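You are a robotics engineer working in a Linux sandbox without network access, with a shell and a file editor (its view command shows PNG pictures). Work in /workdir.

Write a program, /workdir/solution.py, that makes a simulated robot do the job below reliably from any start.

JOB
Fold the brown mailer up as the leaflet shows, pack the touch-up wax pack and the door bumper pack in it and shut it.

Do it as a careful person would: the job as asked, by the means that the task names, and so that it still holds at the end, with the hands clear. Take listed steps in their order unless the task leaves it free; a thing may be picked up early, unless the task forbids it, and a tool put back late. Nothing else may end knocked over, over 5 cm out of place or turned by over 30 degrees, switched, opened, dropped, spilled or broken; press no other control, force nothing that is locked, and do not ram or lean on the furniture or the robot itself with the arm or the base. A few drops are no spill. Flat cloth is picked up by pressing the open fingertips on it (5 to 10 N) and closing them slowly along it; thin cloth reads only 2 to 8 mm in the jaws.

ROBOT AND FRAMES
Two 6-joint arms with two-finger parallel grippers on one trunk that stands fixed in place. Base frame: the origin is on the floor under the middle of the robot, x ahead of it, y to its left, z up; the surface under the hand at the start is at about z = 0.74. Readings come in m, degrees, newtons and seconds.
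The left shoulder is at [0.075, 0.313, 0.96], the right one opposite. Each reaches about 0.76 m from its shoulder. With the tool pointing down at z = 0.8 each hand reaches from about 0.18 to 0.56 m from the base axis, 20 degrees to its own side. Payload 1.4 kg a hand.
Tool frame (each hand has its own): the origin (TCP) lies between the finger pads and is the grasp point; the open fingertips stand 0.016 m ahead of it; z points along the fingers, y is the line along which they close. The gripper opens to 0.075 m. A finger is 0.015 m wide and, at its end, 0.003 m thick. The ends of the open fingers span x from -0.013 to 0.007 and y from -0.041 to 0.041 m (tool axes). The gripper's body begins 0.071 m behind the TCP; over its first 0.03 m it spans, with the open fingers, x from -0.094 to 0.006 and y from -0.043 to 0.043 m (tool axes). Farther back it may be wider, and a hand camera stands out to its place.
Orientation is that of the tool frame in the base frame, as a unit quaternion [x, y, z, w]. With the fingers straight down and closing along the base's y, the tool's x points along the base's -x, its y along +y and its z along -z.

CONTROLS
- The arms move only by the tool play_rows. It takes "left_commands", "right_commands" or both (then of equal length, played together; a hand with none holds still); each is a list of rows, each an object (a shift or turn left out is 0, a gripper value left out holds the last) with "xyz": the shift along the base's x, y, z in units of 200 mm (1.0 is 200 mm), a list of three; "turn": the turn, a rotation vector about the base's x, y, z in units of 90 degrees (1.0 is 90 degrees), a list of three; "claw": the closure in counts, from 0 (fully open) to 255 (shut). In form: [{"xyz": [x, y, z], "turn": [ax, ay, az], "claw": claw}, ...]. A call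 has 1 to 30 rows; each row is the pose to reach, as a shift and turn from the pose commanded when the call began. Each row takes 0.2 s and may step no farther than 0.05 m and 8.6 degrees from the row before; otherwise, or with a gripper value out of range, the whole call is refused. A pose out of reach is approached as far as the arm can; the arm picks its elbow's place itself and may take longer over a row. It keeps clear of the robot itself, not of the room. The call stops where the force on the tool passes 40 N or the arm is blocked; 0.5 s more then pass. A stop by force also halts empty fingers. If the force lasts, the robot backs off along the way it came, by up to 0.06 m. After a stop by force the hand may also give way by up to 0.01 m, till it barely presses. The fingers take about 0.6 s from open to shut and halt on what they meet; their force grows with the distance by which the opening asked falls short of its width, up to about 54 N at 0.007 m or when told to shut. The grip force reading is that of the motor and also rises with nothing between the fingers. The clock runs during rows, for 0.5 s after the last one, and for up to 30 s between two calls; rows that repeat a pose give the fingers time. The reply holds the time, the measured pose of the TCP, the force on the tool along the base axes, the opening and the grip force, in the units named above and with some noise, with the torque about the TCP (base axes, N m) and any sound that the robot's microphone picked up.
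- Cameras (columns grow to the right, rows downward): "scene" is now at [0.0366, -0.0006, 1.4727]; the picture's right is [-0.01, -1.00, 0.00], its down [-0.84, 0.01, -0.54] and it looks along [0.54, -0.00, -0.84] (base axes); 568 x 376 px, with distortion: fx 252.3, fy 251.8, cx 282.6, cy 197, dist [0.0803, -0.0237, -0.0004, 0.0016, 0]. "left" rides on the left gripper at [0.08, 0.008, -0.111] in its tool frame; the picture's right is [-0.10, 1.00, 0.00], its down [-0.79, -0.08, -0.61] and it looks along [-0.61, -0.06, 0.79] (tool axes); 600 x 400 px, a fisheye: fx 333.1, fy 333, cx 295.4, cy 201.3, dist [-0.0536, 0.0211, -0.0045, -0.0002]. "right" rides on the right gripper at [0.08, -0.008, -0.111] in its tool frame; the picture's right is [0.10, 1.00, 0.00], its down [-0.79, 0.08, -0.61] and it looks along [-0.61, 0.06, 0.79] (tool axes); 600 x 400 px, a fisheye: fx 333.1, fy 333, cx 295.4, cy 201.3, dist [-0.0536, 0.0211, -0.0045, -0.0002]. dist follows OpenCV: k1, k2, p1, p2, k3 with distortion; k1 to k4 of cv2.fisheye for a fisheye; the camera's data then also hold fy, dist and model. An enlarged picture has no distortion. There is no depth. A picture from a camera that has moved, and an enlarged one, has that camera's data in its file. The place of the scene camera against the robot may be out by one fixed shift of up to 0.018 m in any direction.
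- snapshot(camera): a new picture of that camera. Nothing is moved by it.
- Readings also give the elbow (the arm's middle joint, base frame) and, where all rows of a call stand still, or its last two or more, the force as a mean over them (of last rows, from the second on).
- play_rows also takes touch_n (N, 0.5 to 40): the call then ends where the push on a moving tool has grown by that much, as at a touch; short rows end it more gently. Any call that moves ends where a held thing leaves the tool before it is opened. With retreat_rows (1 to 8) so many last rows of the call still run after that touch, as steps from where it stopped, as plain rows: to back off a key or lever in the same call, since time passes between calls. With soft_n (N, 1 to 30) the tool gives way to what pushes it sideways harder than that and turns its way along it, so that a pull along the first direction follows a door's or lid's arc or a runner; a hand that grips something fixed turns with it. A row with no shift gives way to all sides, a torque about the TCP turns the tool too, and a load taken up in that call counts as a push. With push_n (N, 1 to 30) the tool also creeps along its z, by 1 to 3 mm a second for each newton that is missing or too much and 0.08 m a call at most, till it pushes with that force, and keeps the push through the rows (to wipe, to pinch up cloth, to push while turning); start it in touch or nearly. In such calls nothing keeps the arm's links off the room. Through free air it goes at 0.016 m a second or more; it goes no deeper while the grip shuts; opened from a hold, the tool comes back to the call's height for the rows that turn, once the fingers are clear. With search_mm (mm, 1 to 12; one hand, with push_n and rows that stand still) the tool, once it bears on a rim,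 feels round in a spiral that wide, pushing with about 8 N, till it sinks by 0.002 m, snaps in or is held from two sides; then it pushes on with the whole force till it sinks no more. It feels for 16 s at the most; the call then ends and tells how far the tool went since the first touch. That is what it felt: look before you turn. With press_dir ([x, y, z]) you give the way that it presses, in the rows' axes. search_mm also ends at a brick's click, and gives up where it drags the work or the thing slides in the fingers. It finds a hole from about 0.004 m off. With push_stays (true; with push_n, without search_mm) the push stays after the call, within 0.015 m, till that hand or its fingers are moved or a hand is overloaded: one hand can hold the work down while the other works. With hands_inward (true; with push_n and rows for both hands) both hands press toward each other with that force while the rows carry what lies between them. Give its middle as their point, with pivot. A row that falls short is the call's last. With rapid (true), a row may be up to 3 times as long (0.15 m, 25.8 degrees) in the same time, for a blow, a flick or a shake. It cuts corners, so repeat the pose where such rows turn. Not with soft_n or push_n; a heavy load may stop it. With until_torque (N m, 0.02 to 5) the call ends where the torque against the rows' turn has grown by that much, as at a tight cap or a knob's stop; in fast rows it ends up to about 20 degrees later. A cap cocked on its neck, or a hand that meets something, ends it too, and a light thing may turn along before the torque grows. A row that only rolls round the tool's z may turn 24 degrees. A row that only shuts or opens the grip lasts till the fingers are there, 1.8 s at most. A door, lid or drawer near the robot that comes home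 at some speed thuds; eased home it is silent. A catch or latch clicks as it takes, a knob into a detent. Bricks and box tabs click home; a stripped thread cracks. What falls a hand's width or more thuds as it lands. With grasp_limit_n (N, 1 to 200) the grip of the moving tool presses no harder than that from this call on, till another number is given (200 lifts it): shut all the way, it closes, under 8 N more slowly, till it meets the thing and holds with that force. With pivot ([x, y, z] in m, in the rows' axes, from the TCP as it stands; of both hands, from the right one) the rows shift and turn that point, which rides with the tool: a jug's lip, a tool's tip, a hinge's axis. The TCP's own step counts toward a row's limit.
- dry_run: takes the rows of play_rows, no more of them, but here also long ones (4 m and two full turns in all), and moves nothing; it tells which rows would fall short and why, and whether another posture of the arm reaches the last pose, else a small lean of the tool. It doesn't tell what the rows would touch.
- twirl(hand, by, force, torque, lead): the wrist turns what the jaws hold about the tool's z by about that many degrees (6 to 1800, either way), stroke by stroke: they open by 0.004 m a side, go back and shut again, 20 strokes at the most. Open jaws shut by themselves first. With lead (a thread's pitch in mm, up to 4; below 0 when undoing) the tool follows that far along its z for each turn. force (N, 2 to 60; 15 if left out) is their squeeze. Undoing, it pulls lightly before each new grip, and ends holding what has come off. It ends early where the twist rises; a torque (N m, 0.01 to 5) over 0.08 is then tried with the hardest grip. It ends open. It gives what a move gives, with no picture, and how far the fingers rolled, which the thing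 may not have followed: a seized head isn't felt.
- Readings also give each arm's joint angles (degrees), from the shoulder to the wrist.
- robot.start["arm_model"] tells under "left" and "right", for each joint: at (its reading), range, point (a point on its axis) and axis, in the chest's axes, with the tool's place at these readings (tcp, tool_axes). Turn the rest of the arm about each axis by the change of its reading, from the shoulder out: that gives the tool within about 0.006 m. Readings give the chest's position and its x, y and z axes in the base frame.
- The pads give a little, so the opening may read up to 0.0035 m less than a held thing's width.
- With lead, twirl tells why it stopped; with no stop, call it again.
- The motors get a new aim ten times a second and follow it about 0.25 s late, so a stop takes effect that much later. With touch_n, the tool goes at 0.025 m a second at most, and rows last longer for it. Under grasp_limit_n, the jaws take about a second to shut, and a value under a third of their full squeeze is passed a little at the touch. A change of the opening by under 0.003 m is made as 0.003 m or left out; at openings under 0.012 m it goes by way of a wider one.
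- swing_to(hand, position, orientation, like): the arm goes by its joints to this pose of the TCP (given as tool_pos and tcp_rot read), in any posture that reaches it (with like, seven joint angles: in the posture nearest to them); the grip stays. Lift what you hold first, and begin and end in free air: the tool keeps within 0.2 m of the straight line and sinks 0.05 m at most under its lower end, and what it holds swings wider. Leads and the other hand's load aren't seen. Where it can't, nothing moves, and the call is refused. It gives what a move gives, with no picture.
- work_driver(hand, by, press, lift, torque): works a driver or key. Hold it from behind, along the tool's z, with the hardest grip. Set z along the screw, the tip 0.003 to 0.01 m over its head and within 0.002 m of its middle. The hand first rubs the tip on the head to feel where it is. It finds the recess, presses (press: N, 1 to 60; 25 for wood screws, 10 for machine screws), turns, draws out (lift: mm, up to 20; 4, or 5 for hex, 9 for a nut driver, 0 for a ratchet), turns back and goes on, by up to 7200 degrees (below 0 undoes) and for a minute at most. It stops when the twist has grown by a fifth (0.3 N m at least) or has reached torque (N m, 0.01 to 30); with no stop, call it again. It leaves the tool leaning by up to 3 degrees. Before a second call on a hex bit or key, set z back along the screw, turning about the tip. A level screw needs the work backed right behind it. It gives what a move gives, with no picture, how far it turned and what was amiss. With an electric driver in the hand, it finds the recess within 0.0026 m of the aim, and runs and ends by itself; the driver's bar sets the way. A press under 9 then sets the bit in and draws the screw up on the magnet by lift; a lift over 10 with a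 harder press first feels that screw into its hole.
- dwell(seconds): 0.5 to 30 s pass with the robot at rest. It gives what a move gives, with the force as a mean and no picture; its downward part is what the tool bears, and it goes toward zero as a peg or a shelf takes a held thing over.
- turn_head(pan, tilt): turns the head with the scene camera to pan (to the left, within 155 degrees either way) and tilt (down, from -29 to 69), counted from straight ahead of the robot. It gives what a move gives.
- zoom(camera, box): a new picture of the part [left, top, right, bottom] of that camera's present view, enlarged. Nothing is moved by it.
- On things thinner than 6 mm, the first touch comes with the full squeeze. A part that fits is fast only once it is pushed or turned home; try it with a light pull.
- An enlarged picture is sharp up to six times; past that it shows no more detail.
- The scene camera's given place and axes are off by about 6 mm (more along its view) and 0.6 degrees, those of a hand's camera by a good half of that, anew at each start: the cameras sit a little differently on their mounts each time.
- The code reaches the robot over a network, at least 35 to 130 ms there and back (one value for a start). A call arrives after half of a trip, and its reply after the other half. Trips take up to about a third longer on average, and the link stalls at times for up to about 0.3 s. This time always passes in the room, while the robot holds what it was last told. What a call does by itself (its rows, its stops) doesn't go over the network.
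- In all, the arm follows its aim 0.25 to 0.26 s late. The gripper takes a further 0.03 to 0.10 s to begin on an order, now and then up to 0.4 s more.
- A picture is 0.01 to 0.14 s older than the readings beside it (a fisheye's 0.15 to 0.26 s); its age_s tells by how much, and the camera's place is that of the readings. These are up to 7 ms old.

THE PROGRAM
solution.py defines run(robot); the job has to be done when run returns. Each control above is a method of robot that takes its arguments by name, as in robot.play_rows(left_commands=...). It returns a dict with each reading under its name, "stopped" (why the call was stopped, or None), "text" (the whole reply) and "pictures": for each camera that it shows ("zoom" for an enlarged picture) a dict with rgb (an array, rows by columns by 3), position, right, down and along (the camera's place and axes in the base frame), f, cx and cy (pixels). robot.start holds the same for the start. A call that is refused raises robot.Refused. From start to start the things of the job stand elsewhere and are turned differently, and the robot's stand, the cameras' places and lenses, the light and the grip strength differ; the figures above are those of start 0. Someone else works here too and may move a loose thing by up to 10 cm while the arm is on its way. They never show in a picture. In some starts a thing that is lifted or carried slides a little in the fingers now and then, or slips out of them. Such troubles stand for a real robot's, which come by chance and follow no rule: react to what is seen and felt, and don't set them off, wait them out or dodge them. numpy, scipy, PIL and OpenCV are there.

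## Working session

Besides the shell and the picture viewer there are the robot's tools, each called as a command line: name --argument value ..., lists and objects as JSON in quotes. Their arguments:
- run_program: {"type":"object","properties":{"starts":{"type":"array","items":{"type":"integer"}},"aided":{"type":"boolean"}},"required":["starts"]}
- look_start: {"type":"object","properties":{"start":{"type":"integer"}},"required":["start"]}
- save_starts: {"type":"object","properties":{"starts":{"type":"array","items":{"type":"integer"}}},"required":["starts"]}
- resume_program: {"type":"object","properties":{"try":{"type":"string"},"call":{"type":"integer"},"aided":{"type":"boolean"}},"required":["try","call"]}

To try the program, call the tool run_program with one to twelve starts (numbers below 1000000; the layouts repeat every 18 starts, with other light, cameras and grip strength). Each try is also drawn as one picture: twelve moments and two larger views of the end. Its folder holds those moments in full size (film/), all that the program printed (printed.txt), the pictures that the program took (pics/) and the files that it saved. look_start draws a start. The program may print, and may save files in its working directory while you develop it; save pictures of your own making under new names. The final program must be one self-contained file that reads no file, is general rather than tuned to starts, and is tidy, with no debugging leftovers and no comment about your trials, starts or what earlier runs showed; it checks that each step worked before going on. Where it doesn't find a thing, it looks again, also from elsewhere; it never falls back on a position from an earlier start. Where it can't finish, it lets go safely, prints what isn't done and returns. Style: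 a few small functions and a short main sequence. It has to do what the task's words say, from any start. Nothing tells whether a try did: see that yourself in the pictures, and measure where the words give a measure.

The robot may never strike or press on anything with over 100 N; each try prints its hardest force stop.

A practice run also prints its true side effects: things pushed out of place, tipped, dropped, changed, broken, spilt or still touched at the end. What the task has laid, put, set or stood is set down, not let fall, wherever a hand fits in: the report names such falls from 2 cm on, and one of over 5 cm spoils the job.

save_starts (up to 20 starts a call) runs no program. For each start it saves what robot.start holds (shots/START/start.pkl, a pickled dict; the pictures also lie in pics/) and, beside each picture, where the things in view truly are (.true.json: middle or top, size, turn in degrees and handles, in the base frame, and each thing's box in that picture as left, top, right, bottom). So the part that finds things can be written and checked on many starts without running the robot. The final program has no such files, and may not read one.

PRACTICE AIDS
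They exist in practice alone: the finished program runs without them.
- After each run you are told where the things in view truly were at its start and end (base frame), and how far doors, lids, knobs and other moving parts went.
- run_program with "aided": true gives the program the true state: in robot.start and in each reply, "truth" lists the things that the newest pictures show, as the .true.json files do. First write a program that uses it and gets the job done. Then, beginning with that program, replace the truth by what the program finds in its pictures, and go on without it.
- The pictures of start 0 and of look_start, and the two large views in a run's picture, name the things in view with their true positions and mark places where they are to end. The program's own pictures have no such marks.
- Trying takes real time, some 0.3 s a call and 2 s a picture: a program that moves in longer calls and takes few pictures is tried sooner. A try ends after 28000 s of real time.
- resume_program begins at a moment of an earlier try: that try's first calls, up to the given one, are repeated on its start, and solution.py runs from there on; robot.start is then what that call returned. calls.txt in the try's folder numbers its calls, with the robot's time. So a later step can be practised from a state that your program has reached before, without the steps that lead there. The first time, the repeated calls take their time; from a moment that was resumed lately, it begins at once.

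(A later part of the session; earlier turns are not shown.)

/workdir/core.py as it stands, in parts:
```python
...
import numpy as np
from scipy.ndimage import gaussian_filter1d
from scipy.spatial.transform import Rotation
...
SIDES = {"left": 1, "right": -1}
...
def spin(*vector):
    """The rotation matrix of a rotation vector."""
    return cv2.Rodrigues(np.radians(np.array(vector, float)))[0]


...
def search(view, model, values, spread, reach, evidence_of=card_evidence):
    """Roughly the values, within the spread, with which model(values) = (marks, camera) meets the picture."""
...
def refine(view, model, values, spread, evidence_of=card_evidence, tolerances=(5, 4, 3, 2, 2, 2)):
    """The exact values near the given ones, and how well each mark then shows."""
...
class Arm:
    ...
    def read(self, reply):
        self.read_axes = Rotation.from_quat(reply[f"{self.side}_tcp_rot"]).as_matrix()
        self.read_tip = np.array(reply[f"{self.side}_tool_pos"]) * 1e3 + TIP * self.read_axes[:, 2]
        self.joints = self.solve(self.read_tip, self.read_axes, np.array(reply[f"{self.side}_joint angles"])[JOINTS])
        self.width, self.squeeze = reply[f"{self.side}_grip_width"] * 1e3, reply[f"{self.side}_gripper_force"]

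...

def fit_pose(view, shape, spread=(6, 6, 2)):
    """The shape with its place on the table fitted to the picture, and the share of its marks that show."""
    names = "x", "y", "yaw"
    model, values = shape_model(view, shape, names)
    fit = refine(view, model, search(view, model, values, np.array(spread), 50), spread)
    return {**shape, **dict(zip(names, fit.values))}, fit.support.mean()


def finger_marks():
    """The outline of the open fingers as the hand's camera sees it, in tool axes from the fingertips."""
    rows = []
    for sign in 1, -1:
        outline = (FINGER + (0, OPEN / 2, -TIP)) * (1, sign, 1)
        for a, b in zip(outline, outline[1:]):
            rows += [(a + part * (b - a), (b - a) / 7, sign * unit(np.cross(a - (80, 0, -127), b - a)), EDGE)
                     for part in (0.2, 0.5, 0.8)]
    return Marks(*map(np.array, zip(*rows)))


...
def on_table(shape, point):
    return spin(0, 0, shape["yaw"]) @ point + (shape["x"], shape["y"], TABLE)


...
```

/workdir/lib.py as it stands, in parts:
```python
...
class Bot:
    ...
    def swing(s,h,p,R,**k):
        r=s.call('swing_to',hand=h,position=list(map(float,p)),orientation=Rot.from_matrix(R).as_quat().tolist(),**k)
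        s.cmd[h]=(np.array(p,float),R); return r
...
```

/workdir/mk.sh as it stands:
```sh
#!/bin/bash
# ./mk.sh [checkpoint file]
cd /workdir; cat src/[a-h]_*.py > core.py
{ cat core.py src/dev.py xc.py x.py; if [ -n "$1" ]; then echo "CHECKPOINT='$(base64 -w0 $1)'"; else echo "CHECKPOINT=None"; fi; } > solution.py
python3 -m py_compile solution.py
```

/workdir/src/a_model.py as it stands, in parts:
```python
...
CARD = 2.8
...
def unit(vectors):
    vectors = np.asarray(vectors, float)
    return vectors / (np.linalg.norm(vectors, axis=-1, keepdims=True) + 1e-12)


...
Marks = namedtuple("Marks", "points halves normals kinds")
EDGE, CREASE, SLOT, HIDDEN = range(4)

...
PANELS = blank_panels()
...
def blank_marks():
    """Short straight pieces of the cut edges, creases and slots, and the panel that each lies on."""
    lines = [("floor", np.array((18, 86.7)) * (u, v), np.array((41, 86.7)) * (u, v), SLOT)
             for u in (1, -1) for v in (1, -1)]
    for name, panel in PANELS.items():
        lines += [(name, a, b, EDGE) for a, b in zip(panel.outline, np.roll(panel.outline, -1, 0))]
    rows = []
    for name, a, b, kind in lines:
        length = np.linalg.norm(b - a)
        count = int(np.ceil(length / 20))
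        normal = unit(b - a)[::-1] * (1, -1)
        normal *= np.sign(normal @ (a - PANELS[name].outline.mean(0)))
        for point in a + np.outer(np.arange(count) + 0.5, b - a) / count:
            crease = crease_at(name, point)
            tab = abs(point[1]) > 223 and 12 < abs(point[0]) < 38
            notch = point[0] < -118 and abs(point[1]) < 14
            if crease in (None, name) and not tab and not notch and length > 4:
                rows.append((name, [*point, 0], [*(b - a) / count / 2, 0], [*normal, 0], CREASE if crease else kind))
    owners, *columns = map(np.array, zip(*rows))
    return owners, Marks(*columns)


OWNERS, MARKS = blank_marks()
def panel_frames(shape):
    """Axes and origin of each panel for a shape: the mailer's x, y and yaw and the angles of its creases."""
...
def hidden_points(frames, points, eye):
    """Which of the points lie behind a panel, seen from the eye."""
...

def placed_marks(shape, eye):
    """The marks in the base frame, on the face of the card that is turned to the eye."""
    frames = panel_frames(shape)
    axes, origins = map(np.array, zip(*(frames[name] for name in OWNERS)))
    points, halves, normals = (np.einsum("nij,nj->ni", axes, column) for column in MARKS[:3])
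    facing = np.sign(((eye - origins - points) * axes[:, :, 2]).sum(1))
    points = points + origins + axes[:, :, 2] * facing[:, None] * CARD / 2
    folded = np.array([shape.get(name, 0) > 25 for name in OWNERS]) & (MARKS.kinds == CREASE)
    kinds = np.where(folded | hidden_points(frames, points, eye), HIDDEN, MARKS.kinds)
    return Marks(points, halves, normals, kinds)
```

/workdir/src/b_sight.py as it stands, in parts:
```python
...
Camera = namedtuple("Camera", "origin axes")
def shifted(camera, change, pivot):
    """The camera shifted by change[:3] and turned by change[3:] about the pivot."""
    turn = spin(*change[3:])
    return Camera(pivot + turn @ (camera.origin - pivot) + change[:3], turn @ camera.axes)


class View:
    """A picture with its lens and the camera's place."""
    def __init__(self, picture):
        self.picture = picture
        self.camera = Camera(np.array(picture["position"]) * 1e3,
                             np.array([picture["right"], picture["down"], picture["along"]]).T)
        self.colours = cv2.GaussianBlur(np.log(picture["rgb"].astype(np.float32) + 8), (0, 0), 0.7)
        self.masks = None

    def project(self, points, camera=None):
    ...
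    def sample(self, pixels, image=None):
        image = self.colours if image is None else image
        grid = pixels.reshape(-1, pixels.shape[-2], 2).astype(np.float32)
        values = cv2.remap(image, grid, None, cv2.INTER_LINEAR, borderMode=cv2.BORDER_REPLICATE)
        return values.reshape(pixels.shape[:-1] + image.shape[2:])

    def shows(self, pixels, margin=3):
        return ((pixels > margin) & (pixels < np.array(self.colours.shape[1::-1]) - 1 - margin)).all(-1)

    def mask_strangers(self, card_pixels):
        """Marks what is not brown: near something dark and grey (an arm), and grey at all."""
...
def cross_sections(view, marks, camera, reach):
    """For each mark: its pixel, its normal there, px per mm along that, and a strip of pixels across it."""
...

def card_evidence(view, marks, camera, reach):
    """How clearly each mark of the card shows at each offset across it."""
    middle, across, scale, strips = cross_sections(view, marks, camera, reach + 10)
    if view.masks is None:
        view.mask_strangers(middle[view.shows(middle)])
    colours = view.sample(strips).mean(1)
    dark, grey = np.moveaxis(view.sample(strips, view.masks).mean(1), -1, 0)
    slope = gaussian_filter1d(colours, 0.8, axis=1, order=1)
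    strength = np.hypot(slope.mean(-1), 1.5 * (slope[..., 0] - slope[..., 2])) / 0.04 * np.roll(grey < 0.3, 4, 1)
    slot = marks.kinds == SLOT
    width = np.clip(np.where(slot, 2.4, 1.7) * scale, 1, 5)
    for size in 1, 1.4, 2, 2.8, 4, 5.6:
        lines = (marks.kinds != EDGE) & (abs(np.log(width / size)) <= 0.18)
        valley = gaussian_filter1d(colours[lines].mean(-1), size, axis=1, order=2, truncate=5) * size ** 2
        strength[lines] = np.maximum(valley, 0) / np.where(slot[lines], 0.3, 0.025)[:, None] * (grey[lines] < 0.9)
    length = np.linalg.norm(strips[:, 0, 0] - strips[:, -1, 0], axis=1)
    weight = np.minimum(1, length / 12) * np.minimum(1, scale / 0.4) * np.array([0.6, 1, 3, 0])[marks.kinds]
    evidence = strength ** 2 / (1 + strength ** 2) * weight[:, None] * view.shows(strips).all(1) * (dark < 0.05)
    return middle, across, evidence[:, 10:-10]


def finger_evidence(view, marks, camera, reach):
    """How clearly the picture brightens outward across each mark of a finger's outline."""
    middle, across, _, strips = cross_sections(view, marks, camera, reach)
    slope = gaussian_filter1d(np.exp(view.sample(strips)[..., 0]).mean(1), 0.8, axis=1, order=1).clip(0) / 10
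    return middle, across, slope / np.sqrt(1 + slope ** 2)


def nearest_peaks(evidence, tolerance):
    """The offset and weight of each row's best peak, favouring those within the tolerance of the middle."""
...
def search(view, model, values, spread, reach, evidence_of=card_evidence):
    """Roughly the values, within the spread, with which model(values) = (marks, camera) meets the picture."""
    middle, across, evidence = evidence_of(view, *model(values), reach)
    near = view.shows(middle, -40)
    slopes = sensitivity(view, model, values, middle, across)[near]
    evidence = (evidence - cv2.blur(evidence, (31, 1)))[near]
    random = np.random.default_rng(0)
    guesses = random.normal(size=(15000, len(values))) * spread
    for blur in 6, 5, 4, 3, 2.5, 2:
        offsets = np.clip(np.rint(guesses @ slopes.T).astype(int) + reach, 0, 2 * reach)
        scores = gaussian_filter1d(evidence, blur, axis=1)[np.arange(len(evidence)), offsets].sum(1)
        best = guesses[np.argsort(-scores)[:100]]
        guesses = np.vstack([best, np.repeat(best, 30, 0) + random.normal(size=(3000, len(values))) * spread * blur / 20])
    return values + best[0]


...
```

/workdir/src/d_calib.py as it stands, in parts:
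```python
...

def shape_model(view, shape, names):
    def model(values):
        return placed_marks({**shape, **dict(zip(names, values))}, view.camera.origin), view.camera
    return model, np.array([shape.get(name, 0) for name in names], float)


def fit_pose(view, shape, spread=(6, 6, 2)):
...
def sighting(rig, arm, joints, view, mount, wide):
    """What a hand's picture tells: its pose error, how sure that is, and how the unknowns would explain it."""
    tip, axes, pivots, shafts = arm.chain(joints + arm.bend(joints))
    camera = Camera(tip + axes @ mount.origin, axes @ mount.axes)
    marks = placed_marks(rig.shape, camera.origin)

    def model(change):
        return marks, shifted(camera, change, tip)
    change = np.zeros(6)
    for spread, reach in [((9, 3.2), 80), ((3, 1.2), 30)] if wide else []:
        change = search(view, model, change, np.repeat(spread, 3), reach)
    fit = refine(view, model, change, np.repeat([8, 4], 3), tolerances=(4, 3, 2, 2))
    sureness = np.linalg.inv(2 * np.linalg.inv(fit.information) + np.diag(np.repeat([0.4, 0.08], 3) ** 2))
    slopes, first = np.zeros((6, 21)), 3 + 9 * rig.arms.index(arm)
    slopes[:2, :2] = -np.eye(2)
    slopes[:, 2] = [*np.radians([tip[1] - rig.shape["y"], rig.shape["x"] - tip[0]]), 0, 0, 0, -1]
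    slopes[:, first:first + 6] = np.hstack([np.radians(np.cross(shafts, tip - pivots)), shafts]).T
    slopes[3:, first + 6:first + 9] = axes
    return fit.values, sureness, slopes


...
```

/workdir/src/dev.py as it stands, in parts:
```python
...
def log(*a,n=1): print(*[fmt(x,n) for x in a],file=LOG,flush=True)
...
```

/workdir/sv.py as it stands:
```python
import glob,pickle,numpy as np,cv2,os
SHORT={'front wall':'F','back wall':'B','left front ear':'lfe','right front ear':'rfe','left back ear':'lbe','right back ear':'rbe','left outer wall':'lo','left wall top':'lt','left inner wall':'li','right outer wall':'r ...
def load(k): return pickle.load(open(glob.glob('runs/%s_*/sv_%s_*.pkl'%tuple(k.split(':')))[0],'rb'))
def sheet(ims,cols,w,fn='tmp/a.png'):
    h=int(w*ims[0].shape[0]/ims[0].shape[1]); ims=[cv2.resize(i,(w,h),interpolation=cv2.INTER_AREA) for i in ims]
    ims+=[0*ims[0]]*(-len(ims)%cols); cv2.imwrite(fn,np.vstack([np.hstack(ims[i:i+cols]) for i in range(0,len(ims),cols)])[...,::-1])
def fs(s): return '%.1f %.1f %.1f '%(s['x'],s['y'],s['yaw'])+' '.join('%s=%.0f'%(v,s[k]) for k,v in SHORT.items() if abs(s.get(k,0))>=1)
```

View /workdir/tmp/a.png

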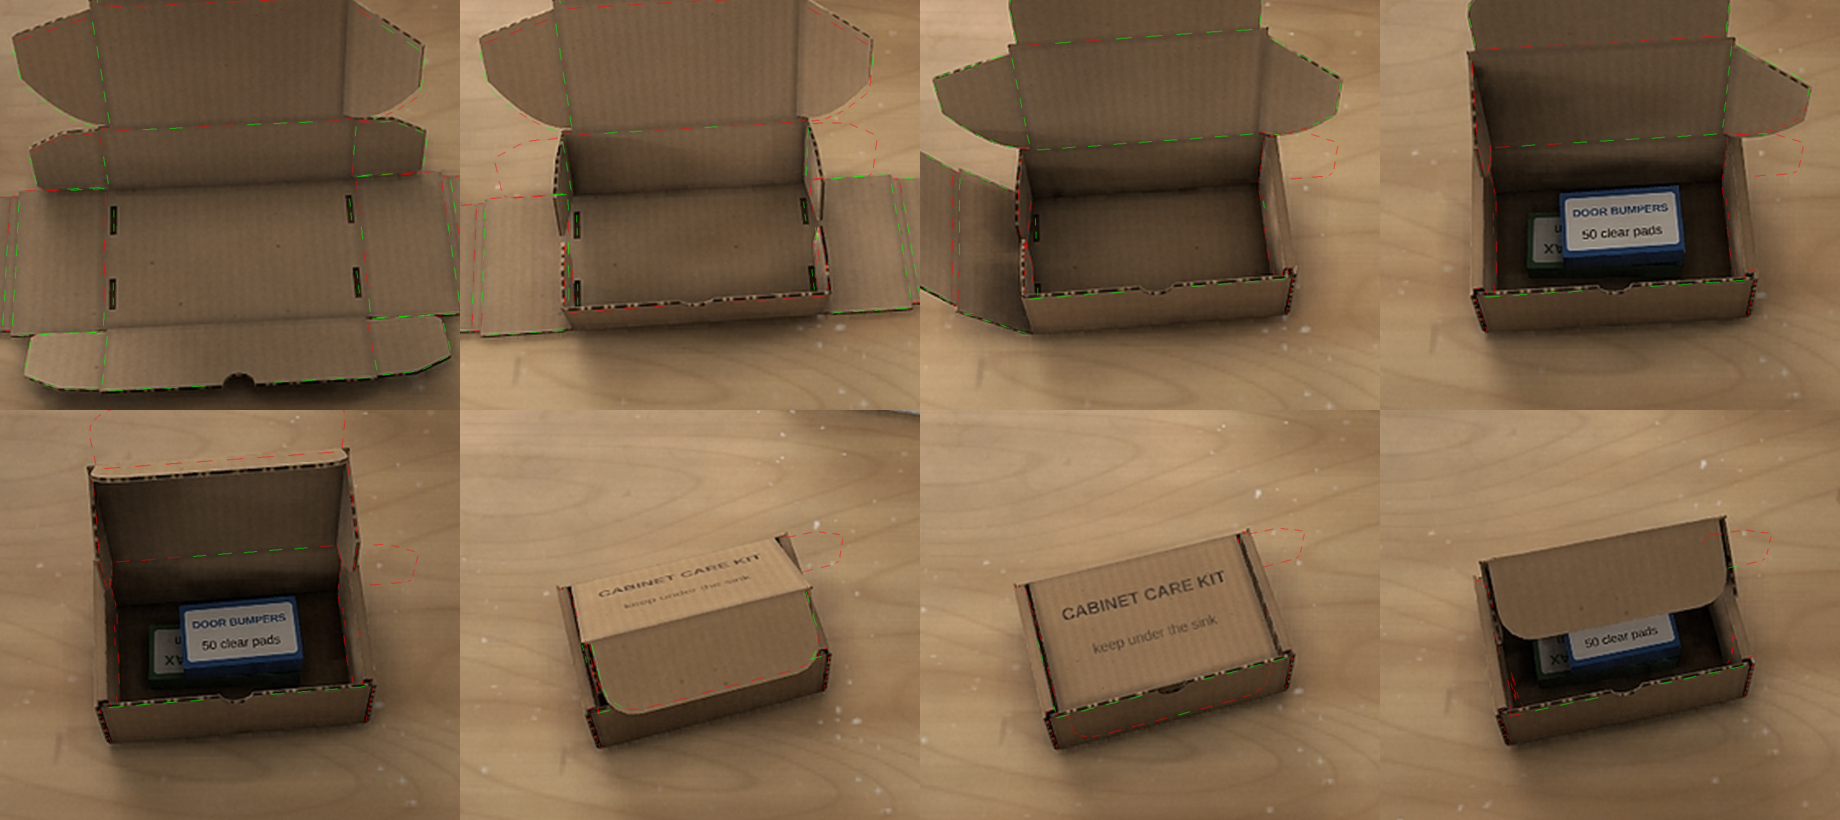

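```bash
cd /workdir; cp -r src old/src_078; python3 - <<'E'
s=open('src/a_model.py').read()
s=s.replace("EDGE, CREASE, SLOT, HIDDEN = range(4)","EDGE, CREASE, SLOT, FLUTES, FOLD, HIDDEN = range(6)")
i=s.index('def placed_marks')
s=s[:i]+'''def placed_marks(shape, eye, kinds=None):
    """The marks in the base frame, and what kind of line each one is for the eye, unless that is given."""
    frames = panel_frames(shape)
    axes, origins = (np.array(column)[OWNERS] for column in zip(*frames.values()))
    points, halves, normals = (np.einsum("nij,nj->ni", axes, column) for column in MARKS[:3])
    points, faces = points + origins, axes[:, :, 2]
    if kinds is None:
        inside = {name: (eye - origin) @ turn[:, 2] > 0 for name, (turn, origin) in frames.items()}
        folds = np.array([CREASE if shape.get(name, 0) < 25 else HIDDEN if inside[name] and inside[panel.parent] else FOLD
                          for name, panel in PANELS.items()])
        head_on = (MARKS.kinds == EDGE) & ((unit(eye - points) * normals).sum(1) > 0.65)
        kinds = np.select([hidden_points(frames, points, eye), MARKS.kinds == CREASE, head_on], [HIDDEN, folds[OWNERS], FLUTES], MARKS.kinds)
    facing = np.sign(((eye - points) * faces).sum(1)) * (kinds != FLUTES)
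    return Marks(points + faces * facing[:, None] * CARD / 2, halves, normals, kinds)
'''
s=s.replace("rows.append((name, [*point, 0]","rows.append(([*PANELS].index(name), [*point, 0]")
open('src/a_model.py','w').write(s)
s=open('src/b_sight.py').read()
i,j=s.index('def card_evidence'),s.index('def finger_evidence')
s=s[:i]+'''def card_evidence(view, marks, camera, reach):
    """How clearly each mark of the card shows at each offset across it, and how clearly it could."""
    middle, across, scale, strips = cross_sections(view, marks, camera, reach + 10)
    samples, kinds = view.sample(strips), marks.kinds
    colours, (dark, grey) = samples.mean(1), np.moveaxis(view.sample(strips, view.masks).mean(1), -1, 0)
    slope = gaussian_filter1d(colours, 0.8, axis=1, order=1)
    strength = np.hypot(slope.mean(-1), 1.5 * (slope[..., 0] - slope[..., 2])) / 0.04 * np.roll(grey < 0.3, 4, 1)
    strength[kinds == FLUTES] = gaussian_filter1d(np.diff(samples[kinds == FLUTES, ..., 0], axis=1).std(1), 1, axis=1) / 0.12
    width = np.clip(np.where(kinds == SLOT, 2.4, 1.7) * scale, 1, 5)
    for size in 1, 1.4, 2, 2.8, 4, 5.6:
        lines = np.isin(kinds, (CREASE, SLOT)) & (abs(np.log(width / size)) <= 0.18)
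        valley = gaussian_filter1d(colours[lines].mean(-1), size, axis=1, order=2, truncate=5) * size ** 2
        strength[lines] = np.maximum(valley, 0) / np.where(kinds[lines] == SLOT, 0.3, 0.025)[:, None] * (grey[lines] < 0.9)
    length = np.linalg.norm(strips[:, 0, 0] - strips[:, -1, 0], axis=1)
    weight = np.minimum(1, length / 12) * np.clip(scale / 0.4, kinds >= FLUTES, 1) * np.array([0.6, 1, 3, 1.5, 0.6, 0])[kinds]
    weight = weight[:, None] * view.shows(strips).all(1) * (dark < 0.05)
    return middle, across, (strength ** 2 / (1 + strength ** 2) * weight)[:, 10:-10], weight[:, reach + 10]


'''+s[j:]
s=s.replace("return middle, across, slope / np.sqrt(1 + slope ** 2)","return middle, across, slope / np.sqrt(1 + slope ** 2), np.ones(len(slope))")
s=s.replace("middle, across, evidence = evidence_of","middle, across, evidence, _ = evidence_of")
s=s.replace("        self.masks = None\n","        self.masks = np.zeros_like(self.colours[..., :2])\n")
open('src/b_sight.py','w').write(s)
s=open('src/d_calib.py').read()
s=s.replace("""    marks = placed_marks(rig.shape, camera.origin)

    def model(change):
        return marks, shifted(camera, change, tip)
""","""    marks = placed_marks(rig.shape, camera.origin, MARKS.kinds)
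    pixels = view.project(marks.points, camera)
    view.mask_strangers(pixels[view.shows(pixels)])

    def model(change):
        return marks, shifted(camera, change, tip)
""")
s=s.replace('''def shape_model(view, shape, names):
    def model(values):
        return placed_marks({**shape, **dict(zip(names, values))}, view.camera.origin), view.camera
''','''def shape_model(view, shape, names):
    kinds = placed_marks(shape, view.camera.origin).kinds

    def model(values):
        return placed_marks({**shape, **dict(zip(names, values))}, view.camera.origin, kinds), view.camera
''')
open('src/d_calib.py','w').write(s)
E
./mk.sh; cat >> sv.py <<'E'
BOX=dict(F=89,B=89.5,lfe=90,rfe=90,lbe=86,rbe=86,lo=90,lt=80,li=100,ro=90,rt=77,ri=102)
FIX={'036:076':{},'036:105':dict(rw=32),'036:123':dict(B=78),'036:132':dict(B=78),'041:152':{},'044:161':{},'046:186':{},'047:222':dict(rbe=86),'047:258':dict(rbe=86,lbe=86),'048:286':dict(rbe=86,lbe=86),'057:322':dict(rbe=86),'057:351':dict(rbe=86),'058:391':dict(rbe=86),
 '059:431':BOX,'064:441':BOX,'067:465':BOX,'067:489':BOX,'069:503':dict(BOX,T=46),'070:513':dict(BOX,T=46),'071:544':dict(BOX,L=18,T=59),'077:537':dict(BOX,L=37,T=68),'077:549':dict(BOX,L=54,T=56),'078:547':dict(BOX,L=91,T=88),'072:540':dict(BOX,L=24,T=104),'076:571':dict(BOX,L=66,T=105)}
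LONG={v:k for k,v in SHORT.items()}
def case(k):
    from core import View,Camera
    d=load(k); v=View(d['picture']); v.camera=Camera(*d['camera']); s=dict(d['shape']); s.update({LONG[a]:b for a,b in FIX.get(k,{}).items()}); return v,s
def overlay(v,s,Z=3,size=(900,840)):
    from core import placed_marks,card_evidence,nearest_peaks,on_table,HIDDEN,FLUTES
    m=placed_marks(s,v.camera.origin); mid,ac,ev,wt=card_evidence(v,m,v.camera,8); o,w=nearest_peaks(ev,2.5)
    c=v.project(on_table(s,(0,0,80))); im=cv2.resize(v.picture['rgb'],None,fx=Z,fy=Z,interpolation=cv2.INTER_CUBIC)
    for p,h,kd,ww,t in zip(m.points,m.halves,m.kinds,w,wt):
        if t>.05:
            a,b=np.int32((v.project(np.array([p-.5*h,p+.5*h]))+.5)*Z); cv2.line(im,tuple(a),tuple(b),((0,255,255) if kd==FLUTES else (0,255,0)) if ww>.45*t else (255,0,0),2)
    return cv2.getRectSubPix(im,size,(float(c[0]*Z),float(c[1]*Z)))
E
python3 - <<'E'
from sv import *
sheet([overlay(*case(k)) for k in '041:152 047:258 057:351 067:465 069:503 077:549 078:547 072:540'.split()],4,400)
E
```

```text
(no output)
```

View /workdir/tmp/a.png

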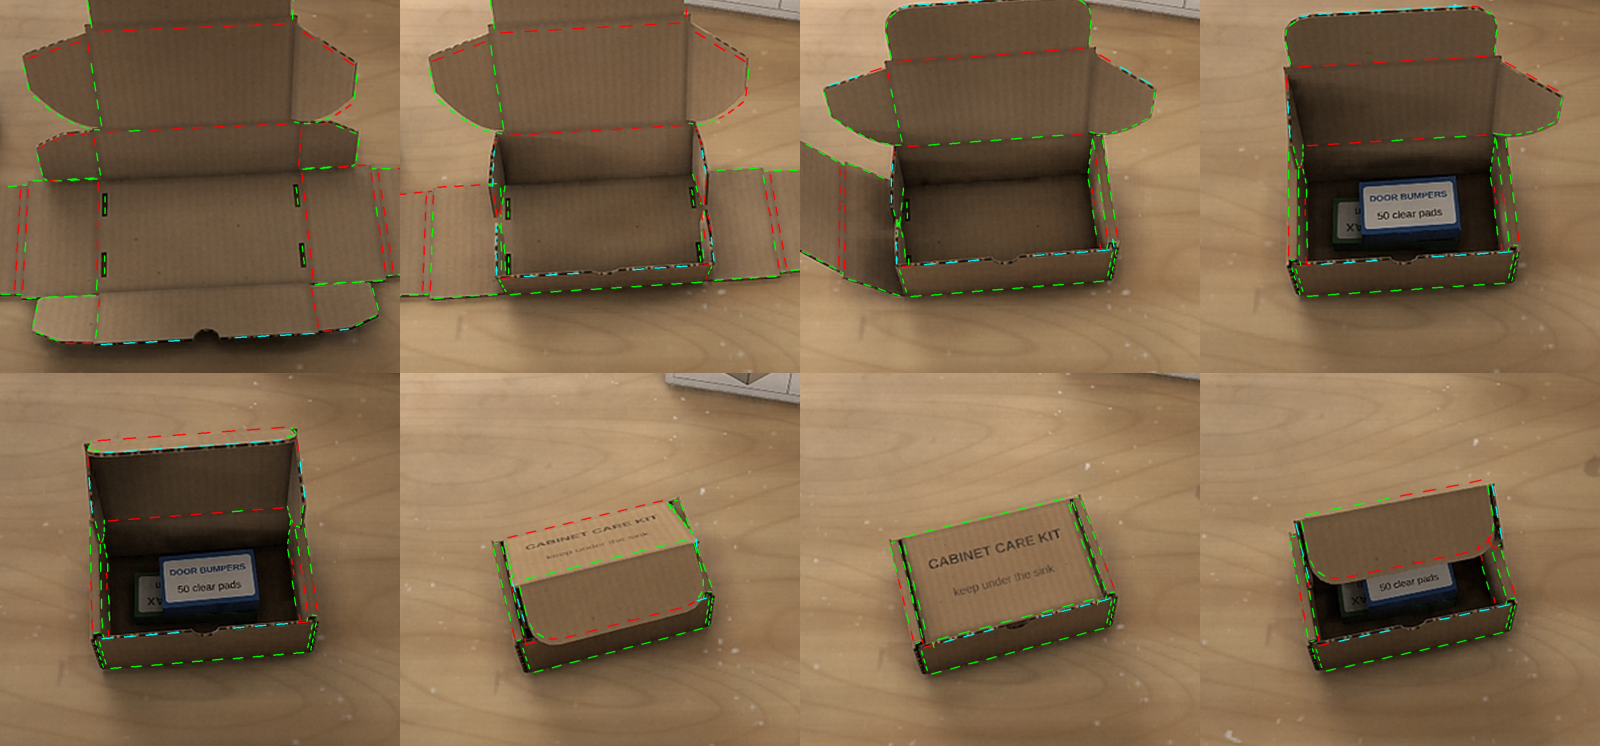

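```bash
cd /workdir; python3 - <<'E'
s=open('src/d_calib.py').read()
i,j=s.index('def fit_pose'),s.index('def finger_marks')
s=s[:i]+'''def agreement(view, shape):
    """How much better than by chance the lines of a shape show in the picture."""
    _, _, evidence, weight = card_evidence(view, placed_marks(shape, view.camera.origin), view.camera, 12)
    return (nearest_peaks(evidence, 2.5)[1] - 0.7 * evidence.mean(1) - 0.2 * weight).sum()


def nearest_shape(view, shape, slip, worked=()):
    """The shape fitted to the picture, for a mailer that may have slipped so far and had these creases worked."""
    creases = [name for name in PANELS if name in worked or 8 < shape.get(name, 0) and name not in shape.get("locked", ())]
    names, spread = ["x", "y", "yaw", *creases], np.array([slip, slip, slip / 3] + [2.5 + 2.5 * (name in worked) for name in creases])
    model, values = shape_model(view, shape, names)
    values = search(view, model, values, spread, int(np.clip(3.5 * slip * view.picture["f"] / 700, 30, 110)))
    model, values = shape_model(view, {**shape, **dict(zip(names, values))}, names)
    return {**shape, **dict(zip(names, refine(view, model, values, spread, tolerances=(4, 3, 2, 2)).values))}


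def fit_shape(view, guesses, slip, worked=()):
    """The best shape near any of the guesses, with each worked crease tried through its whole swing."""
    def best_of(shapes):
        return max(shapes, key=lambda shape: agreement(view, shape))
    best, angles = best_of([nearest_shape(view, guess, slip, worked) for guess in guesses]), np.arange(-4, 114, 2)
    for name in worked:
        scores = gaussian_filter1d([agreement(view, {**best, name: angle}) for angle in angles], 0.7)
        peaks = angles[(scores == maximum_filter1d(scores, 9)) & (scores >= scores.max() - 4)]
        best = best_of([best, *(nearest_shape(view, {**best, name: angle}, 1.5, worked) for angle in peaks[:4])])
    return best


'''+s[j:]
open('src/d_calib.py','w').write(s)
s=open('src/a_model.py').read()
s=s.replace("import gaussian_filter1d","import gaussian_filter1d, maximum_filter1d")
open('src/a_model.py','w').write(s)
E
./mk.sh; cat > t_s.py <<'E'
import os; os.environ['OMP_NUM_THREADS']=os.environ['OPENBLAS_NUM_THREADS']='1'
from sv import *
from core import *
import time,sys
from multiprocessing import Pool
cv2.setNumThreads(1)
W={'036:076':'','036:105':'B rw','036:123':'B','036:132':'','041:152':'F B','044:161':'','046:186':'F','047:222':'rbe rfe','047:258':'lbe lfe','048:286':'ro rt lfe','057:322':'F B','057:351':'lo lt','058:391':'','059:431':'','064:441':'','067:465':'lw','067:489':'rw','069:503':'T L','070:513':'','071:544':'L T','077:537':'L T','077:549':'L T','078:547':'L T','072:540':'L T','076:571':'L T'}
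def one(k):
    v,s=case(k); out=[]; rng=np.random.default_rng(int(sys.argv[1])); worked=[LONG[a] for a in W[k].split()]
    s['locked']=[n for side in SIDES if s.get(side+' inner wall',0)>80 for n in PANELS if side in n and 'wing' not in n]
    res=[]
    for rep in range(3):
        slip=6 if worked else 15
        g={**s,'x':s['x']+rng.normal()*slip,'y':s['y']+rng.normal()*slip,'yaw':s['yaw']+rng.normal()*slip/3}
        for n in PANELS:
            if n in worked: g[n]=s.get(n,0)+rng.normal()*4 if rep==0 else rng.uniform(0,90)
            elif s.get(n,0)>8 and n not in s['locked']: g[n]=s[n]+rng.normal()*2
        t=time.time(); r=fit_shape(v,[g],slip,worked); dt=time.time()-t
        res.append('%4.1f %4.1f %4.1f '%tuple(r[n]-s[n] for n in('x','y','yaw'))+' '.join('%s%+.0f'%(SHORT[n],r.get(n,0)-s.get(n,0)) for n in SHORT if n in worked or abs(r.get(n,0)-s.get(n,0))>3.5)+' [%.0f]'%agreement(v,r))
    return '%s %.0fs true %.0f | '%(k,dt,agreement(v,s))+' | '.join(res)
with Pool(2) as p: print('\n'.join(p.map(one,sys.argv[2:] or list(W))))
E
time python3 t_s.py 0
```

```text
036:076 0s true 49 |  0.1  0.5 -0.5  [53] |  0.1  0.5 -0.5  [53] |  0.1  0.5 -0.5  [53]
036:105 2s true 40 |  0.4  1.2 -0.7 B-2 rw-32 [49] |  0.4  1.1 -0.7 B-1 rw-39 [50] |  0.4  1.2 -0.7 B-2 rw-34 [49]
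036:123 1s true 31 |  0.3  1.1 -0.0 B+2 [46] |  0.2  1.1 -0.0 B+2 [46] |  0.2  1.1 -0.0 B+2 [46]
036:132 0s true 41 |  0.9  0.6 -0.1  [48] |  0.9  0.6 -0.2  [48] |  1.0  0.6 -0.1  [48]
041:152 2s true 34 |  0.1  0.8 -0.1 F-0 B-3 [48] | -0.0  0.8 -0.1 F-0 B-3 [49] |  0.0  0.8 -0.1 F-0 B-3 [49]
044:161 0s true 32 |  0.4  0.6 -0.6  [47] |  0.5  0.6 -0.6  [47] |  0.4  0.6 -0.6  [47]
046:186 1s true 31 | -3.0  0.2  0.1 F+3 B-4 [39] | -3.2  0.2  0.1 F+3 B-4 [39] | -3.2  0.2  0.1 F+3 B-4 [39]
047:222 2s true 23 | -0.1  0.1 -0.4 B-4 rfe+1 rbe-1 [42] | -1.9  0.1 -0.5 B-5 rfe+1 rbe-91 [40] | -2.2  0.0 -0.5 B-5 rfe+1 rbe-1 [41]
047:258 2s true 26 |  0.4  0.4  0.0 B-4 lfe+1 lbe-2 [40] |  0.3  0.4  0.0 B-4 lfe+2 lbe-2 [40] |  0.3  0.4  0.0 B-4 lfe+1 lbe-2 [39]
048:286 3s true 33 | -2.0 -0.2 -0.6 lfe+1 ro+2 rt-3 [38] | -2.8 -0.1 -0.8 lfe+2 rfe+4 ro+54 rt-22 [33] | -2.1 -0.3 -0.6 lfe+1 ro+2 rt-3 [38]
057:322 2s true 13 | -2.1  0.1 -0.1 F+2 B-4 [30] | -0.8  0.2 -0.4 F+1 B-3 lfe+4 [30] | -2.0 -0.1  0.0 F+2 B-4 [29]
057:351 2s true 30 | -1.8 -0.0 -0.3 lo+0 lt-1 [31] | -1.6  0.0 -0.2 lfe+4 lo+1 lt-3 [31] | -1.9  0.1 -0.3 lo+1 lt-1 [31]
058:391 0s true 20 | -2.0 -0.6 -0.6  [25] | -1.5 -0.3 -0.6  [25] | -1.6 -0.5 -0.6  [25]
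059:431 0s true 15 | -2.7 -0.4  0.2  [23] | -2.9  0.3 -0.2  [23] | -2.7 -0.2  0.1  [24]
064:441 0s true 16 | -0.9 -0.1 -0.1  [25] | -0.8  0.0 -0.1  [25] | -0.9  0.4 -0.2  [25]
067:465 1s true 17 | -1.2  0.7 -0.6 lw+2 [21] | -1.3  0.3 -0.4 lw+1 [21] | -1.2  1.0 -0.6 lw+2 [21]
067:489 1s true 17 | -0.9  1.1 -0.7 rw+1 [20] | -1.0  1.0 -0.7 rw+1 [20] | -1.2  1.2 -0.7 rw+1 [20]
069:503 2s true 12 | -2.3  1.0 -0.2 L+8 T-15 [21] | -5.6  1.3  0.1 F-15 B+12 L+64 lw-4 T-68 [7] | -2.5  0.4 -0.0 B+7 L-5 T-10 [17]
070:513 0s true 12 | -0.8 -0.8 -0.0 T-10 [21] | -0.6 -0.8 -0.0 T-10 [21] | -0.8 -1.0 -0.1 lw-5 T-10 [21]
071:544 2s true 9 | -2.3  1.9 -0.7 L-3 T+3 [16] | -2.6  1.7 -0.8 B-5 L+8 T+2 [15] | -2.4  1.9 -0.9 L-1 T+2 [16]
077:537 2s true 9 | -1.5  0.5 -0.5 L+1 rw+5 T+8 [17] | -5.5 -0.3 -0.5 B+10 L+18 T-57 [13] | -2.1  0.1 -0.5 L+1 T+14 [17]
077:549 1s true 9 | -0.6  0.5 -0.2 F+10 B+12 L-17 rw+6 T+16 [18] | -0.3 -0.1 -0.7 F-14 L+6 rw-5 T-11 [12] | -4.4 -0.7 -0.2 F-10 B+9 L-14 T+6 [14]
078:547 2s true 17 | -0.9 -1.0 -0.5 L+0 lw+4 rw-5 T+10 [19] | -1.9 -1.3 -0.7 L+1 rw+6 T-5 [20] | -0.3 -1.2 -0.5 L-1 lw-6 rw-9 T-5 [21]
072:540 2s true 8 | -1.3  0.2 -0.7 L+6 T-9 [16] | -0.6  0.7 -1.0 B-12 L+54 T-98 [16] | -1.7  0.1 -0.9 B-11 L+18 T-22 [16]
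076:571 2s true 16 | -2.8  1.2 -0.6 L+1 T+4 [18] | -4.0  1.2 -0.4 F-12 L+6 rw+4 T-94 [15] | -2.7 -0.3 -0.8 L+2 lw-7 rw-4 T+4 [18]
real	0m52.210s
user	1m27.456s
sys	0m2.882s
```

```bash
cd /workdir; python3 - <<'E'
from sv import *
from core import *
for k in '036:123','041:152','046:186','047:258','057:322','067:465':
    d=load(k); T=d['truth']; m=T['brown mailer']; Y=spin(0,0,m['yaw']+90)
    print(k,[ (n[13:],T[n].get('now'),np.round((np.array(T[n]['centre'])-[*m['centre'][:2],.74])@Y*1e3).tolist(),np.round(np.array(T[n]['axis'])@Y,3).tolist()) for n in T if any(w in n for w in('lid','back wall','tuck','back ear'))])
def ov(k,Z=4,size=(1000,1400)):
    v,s=case(k); m=placed_marks(s,v.camera.origin)
    c=v.project(on_table(s,(0,-60,100))); im=cv2.resize(v.picture['rgb'],None,fx=Z,fy=Z,interpolation=cv2.INTER_CUBIC)
    for p,kd in zip(m.points,m.kinds):
        if kd!=HIDDEN: cv2.circle(im,tuple(np.int32((v.project(p)+.5)*Z)),2,(0,255,255) if kd==FLUTES else (255,255,0) if kd==FOLD else (0,255,0),-1)
    return cv2.getRectSubPix(im,size,(float(c[0]*Z),float(c[1]*Z)))
sheet([ov('046:186'),ov('069:503')],2,760)
E
```

```text
036:123 [('right lid wing', 32.1, [65.0, -101.0, 120.0], [-0.16, -0.004, -0.99]), ('left lid wing', 0.1, [76.0, 106.0, 118.0], [0.16, 0.004, 0.99])]
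041:152 [('right lid wing', 32.0, [74.0, -101.0, 119.0], [-0.25, 0.003, -0.97]), ('left lid wing', 0.5, [85.0, 106.0, 116.0], [0.25, -0.003, 0.97])]
046:186 [('right lid wing', 31.9, [76.0, -101.0, 119.0], [-0.261, -0.006, -0.97]), ('left lid wing', 0.5, [86.0, 106.0, 116.0], [0.261, 0.006, 0.97])]
047:258 [('left lid wing', 0.5, [91.0, 106.0, 115.0], [0.301, -0.001, 0.96]), ('right lid wing', 31.9, [80.0, -101.0, 118.0], [-0.301, 0.001, -0.96])]
057:322 [('left lid wing', 0.5, [62.0, 106.0, 120.0], [0.05, -0.003, 1.0]), ('right lid wing', 31.3, [51.0, -102.0, 120.0], [-0.05, 0.003, -1.0])]
067:465 [('right lid wing', 25.0, [46.0, -103.0, 120.0], [0.01, -0.001, -1.0]), ('left lid wing', 91.2, [33.0, 82.0, 120.0], [-0.01, 0.001, 1.0])]
```

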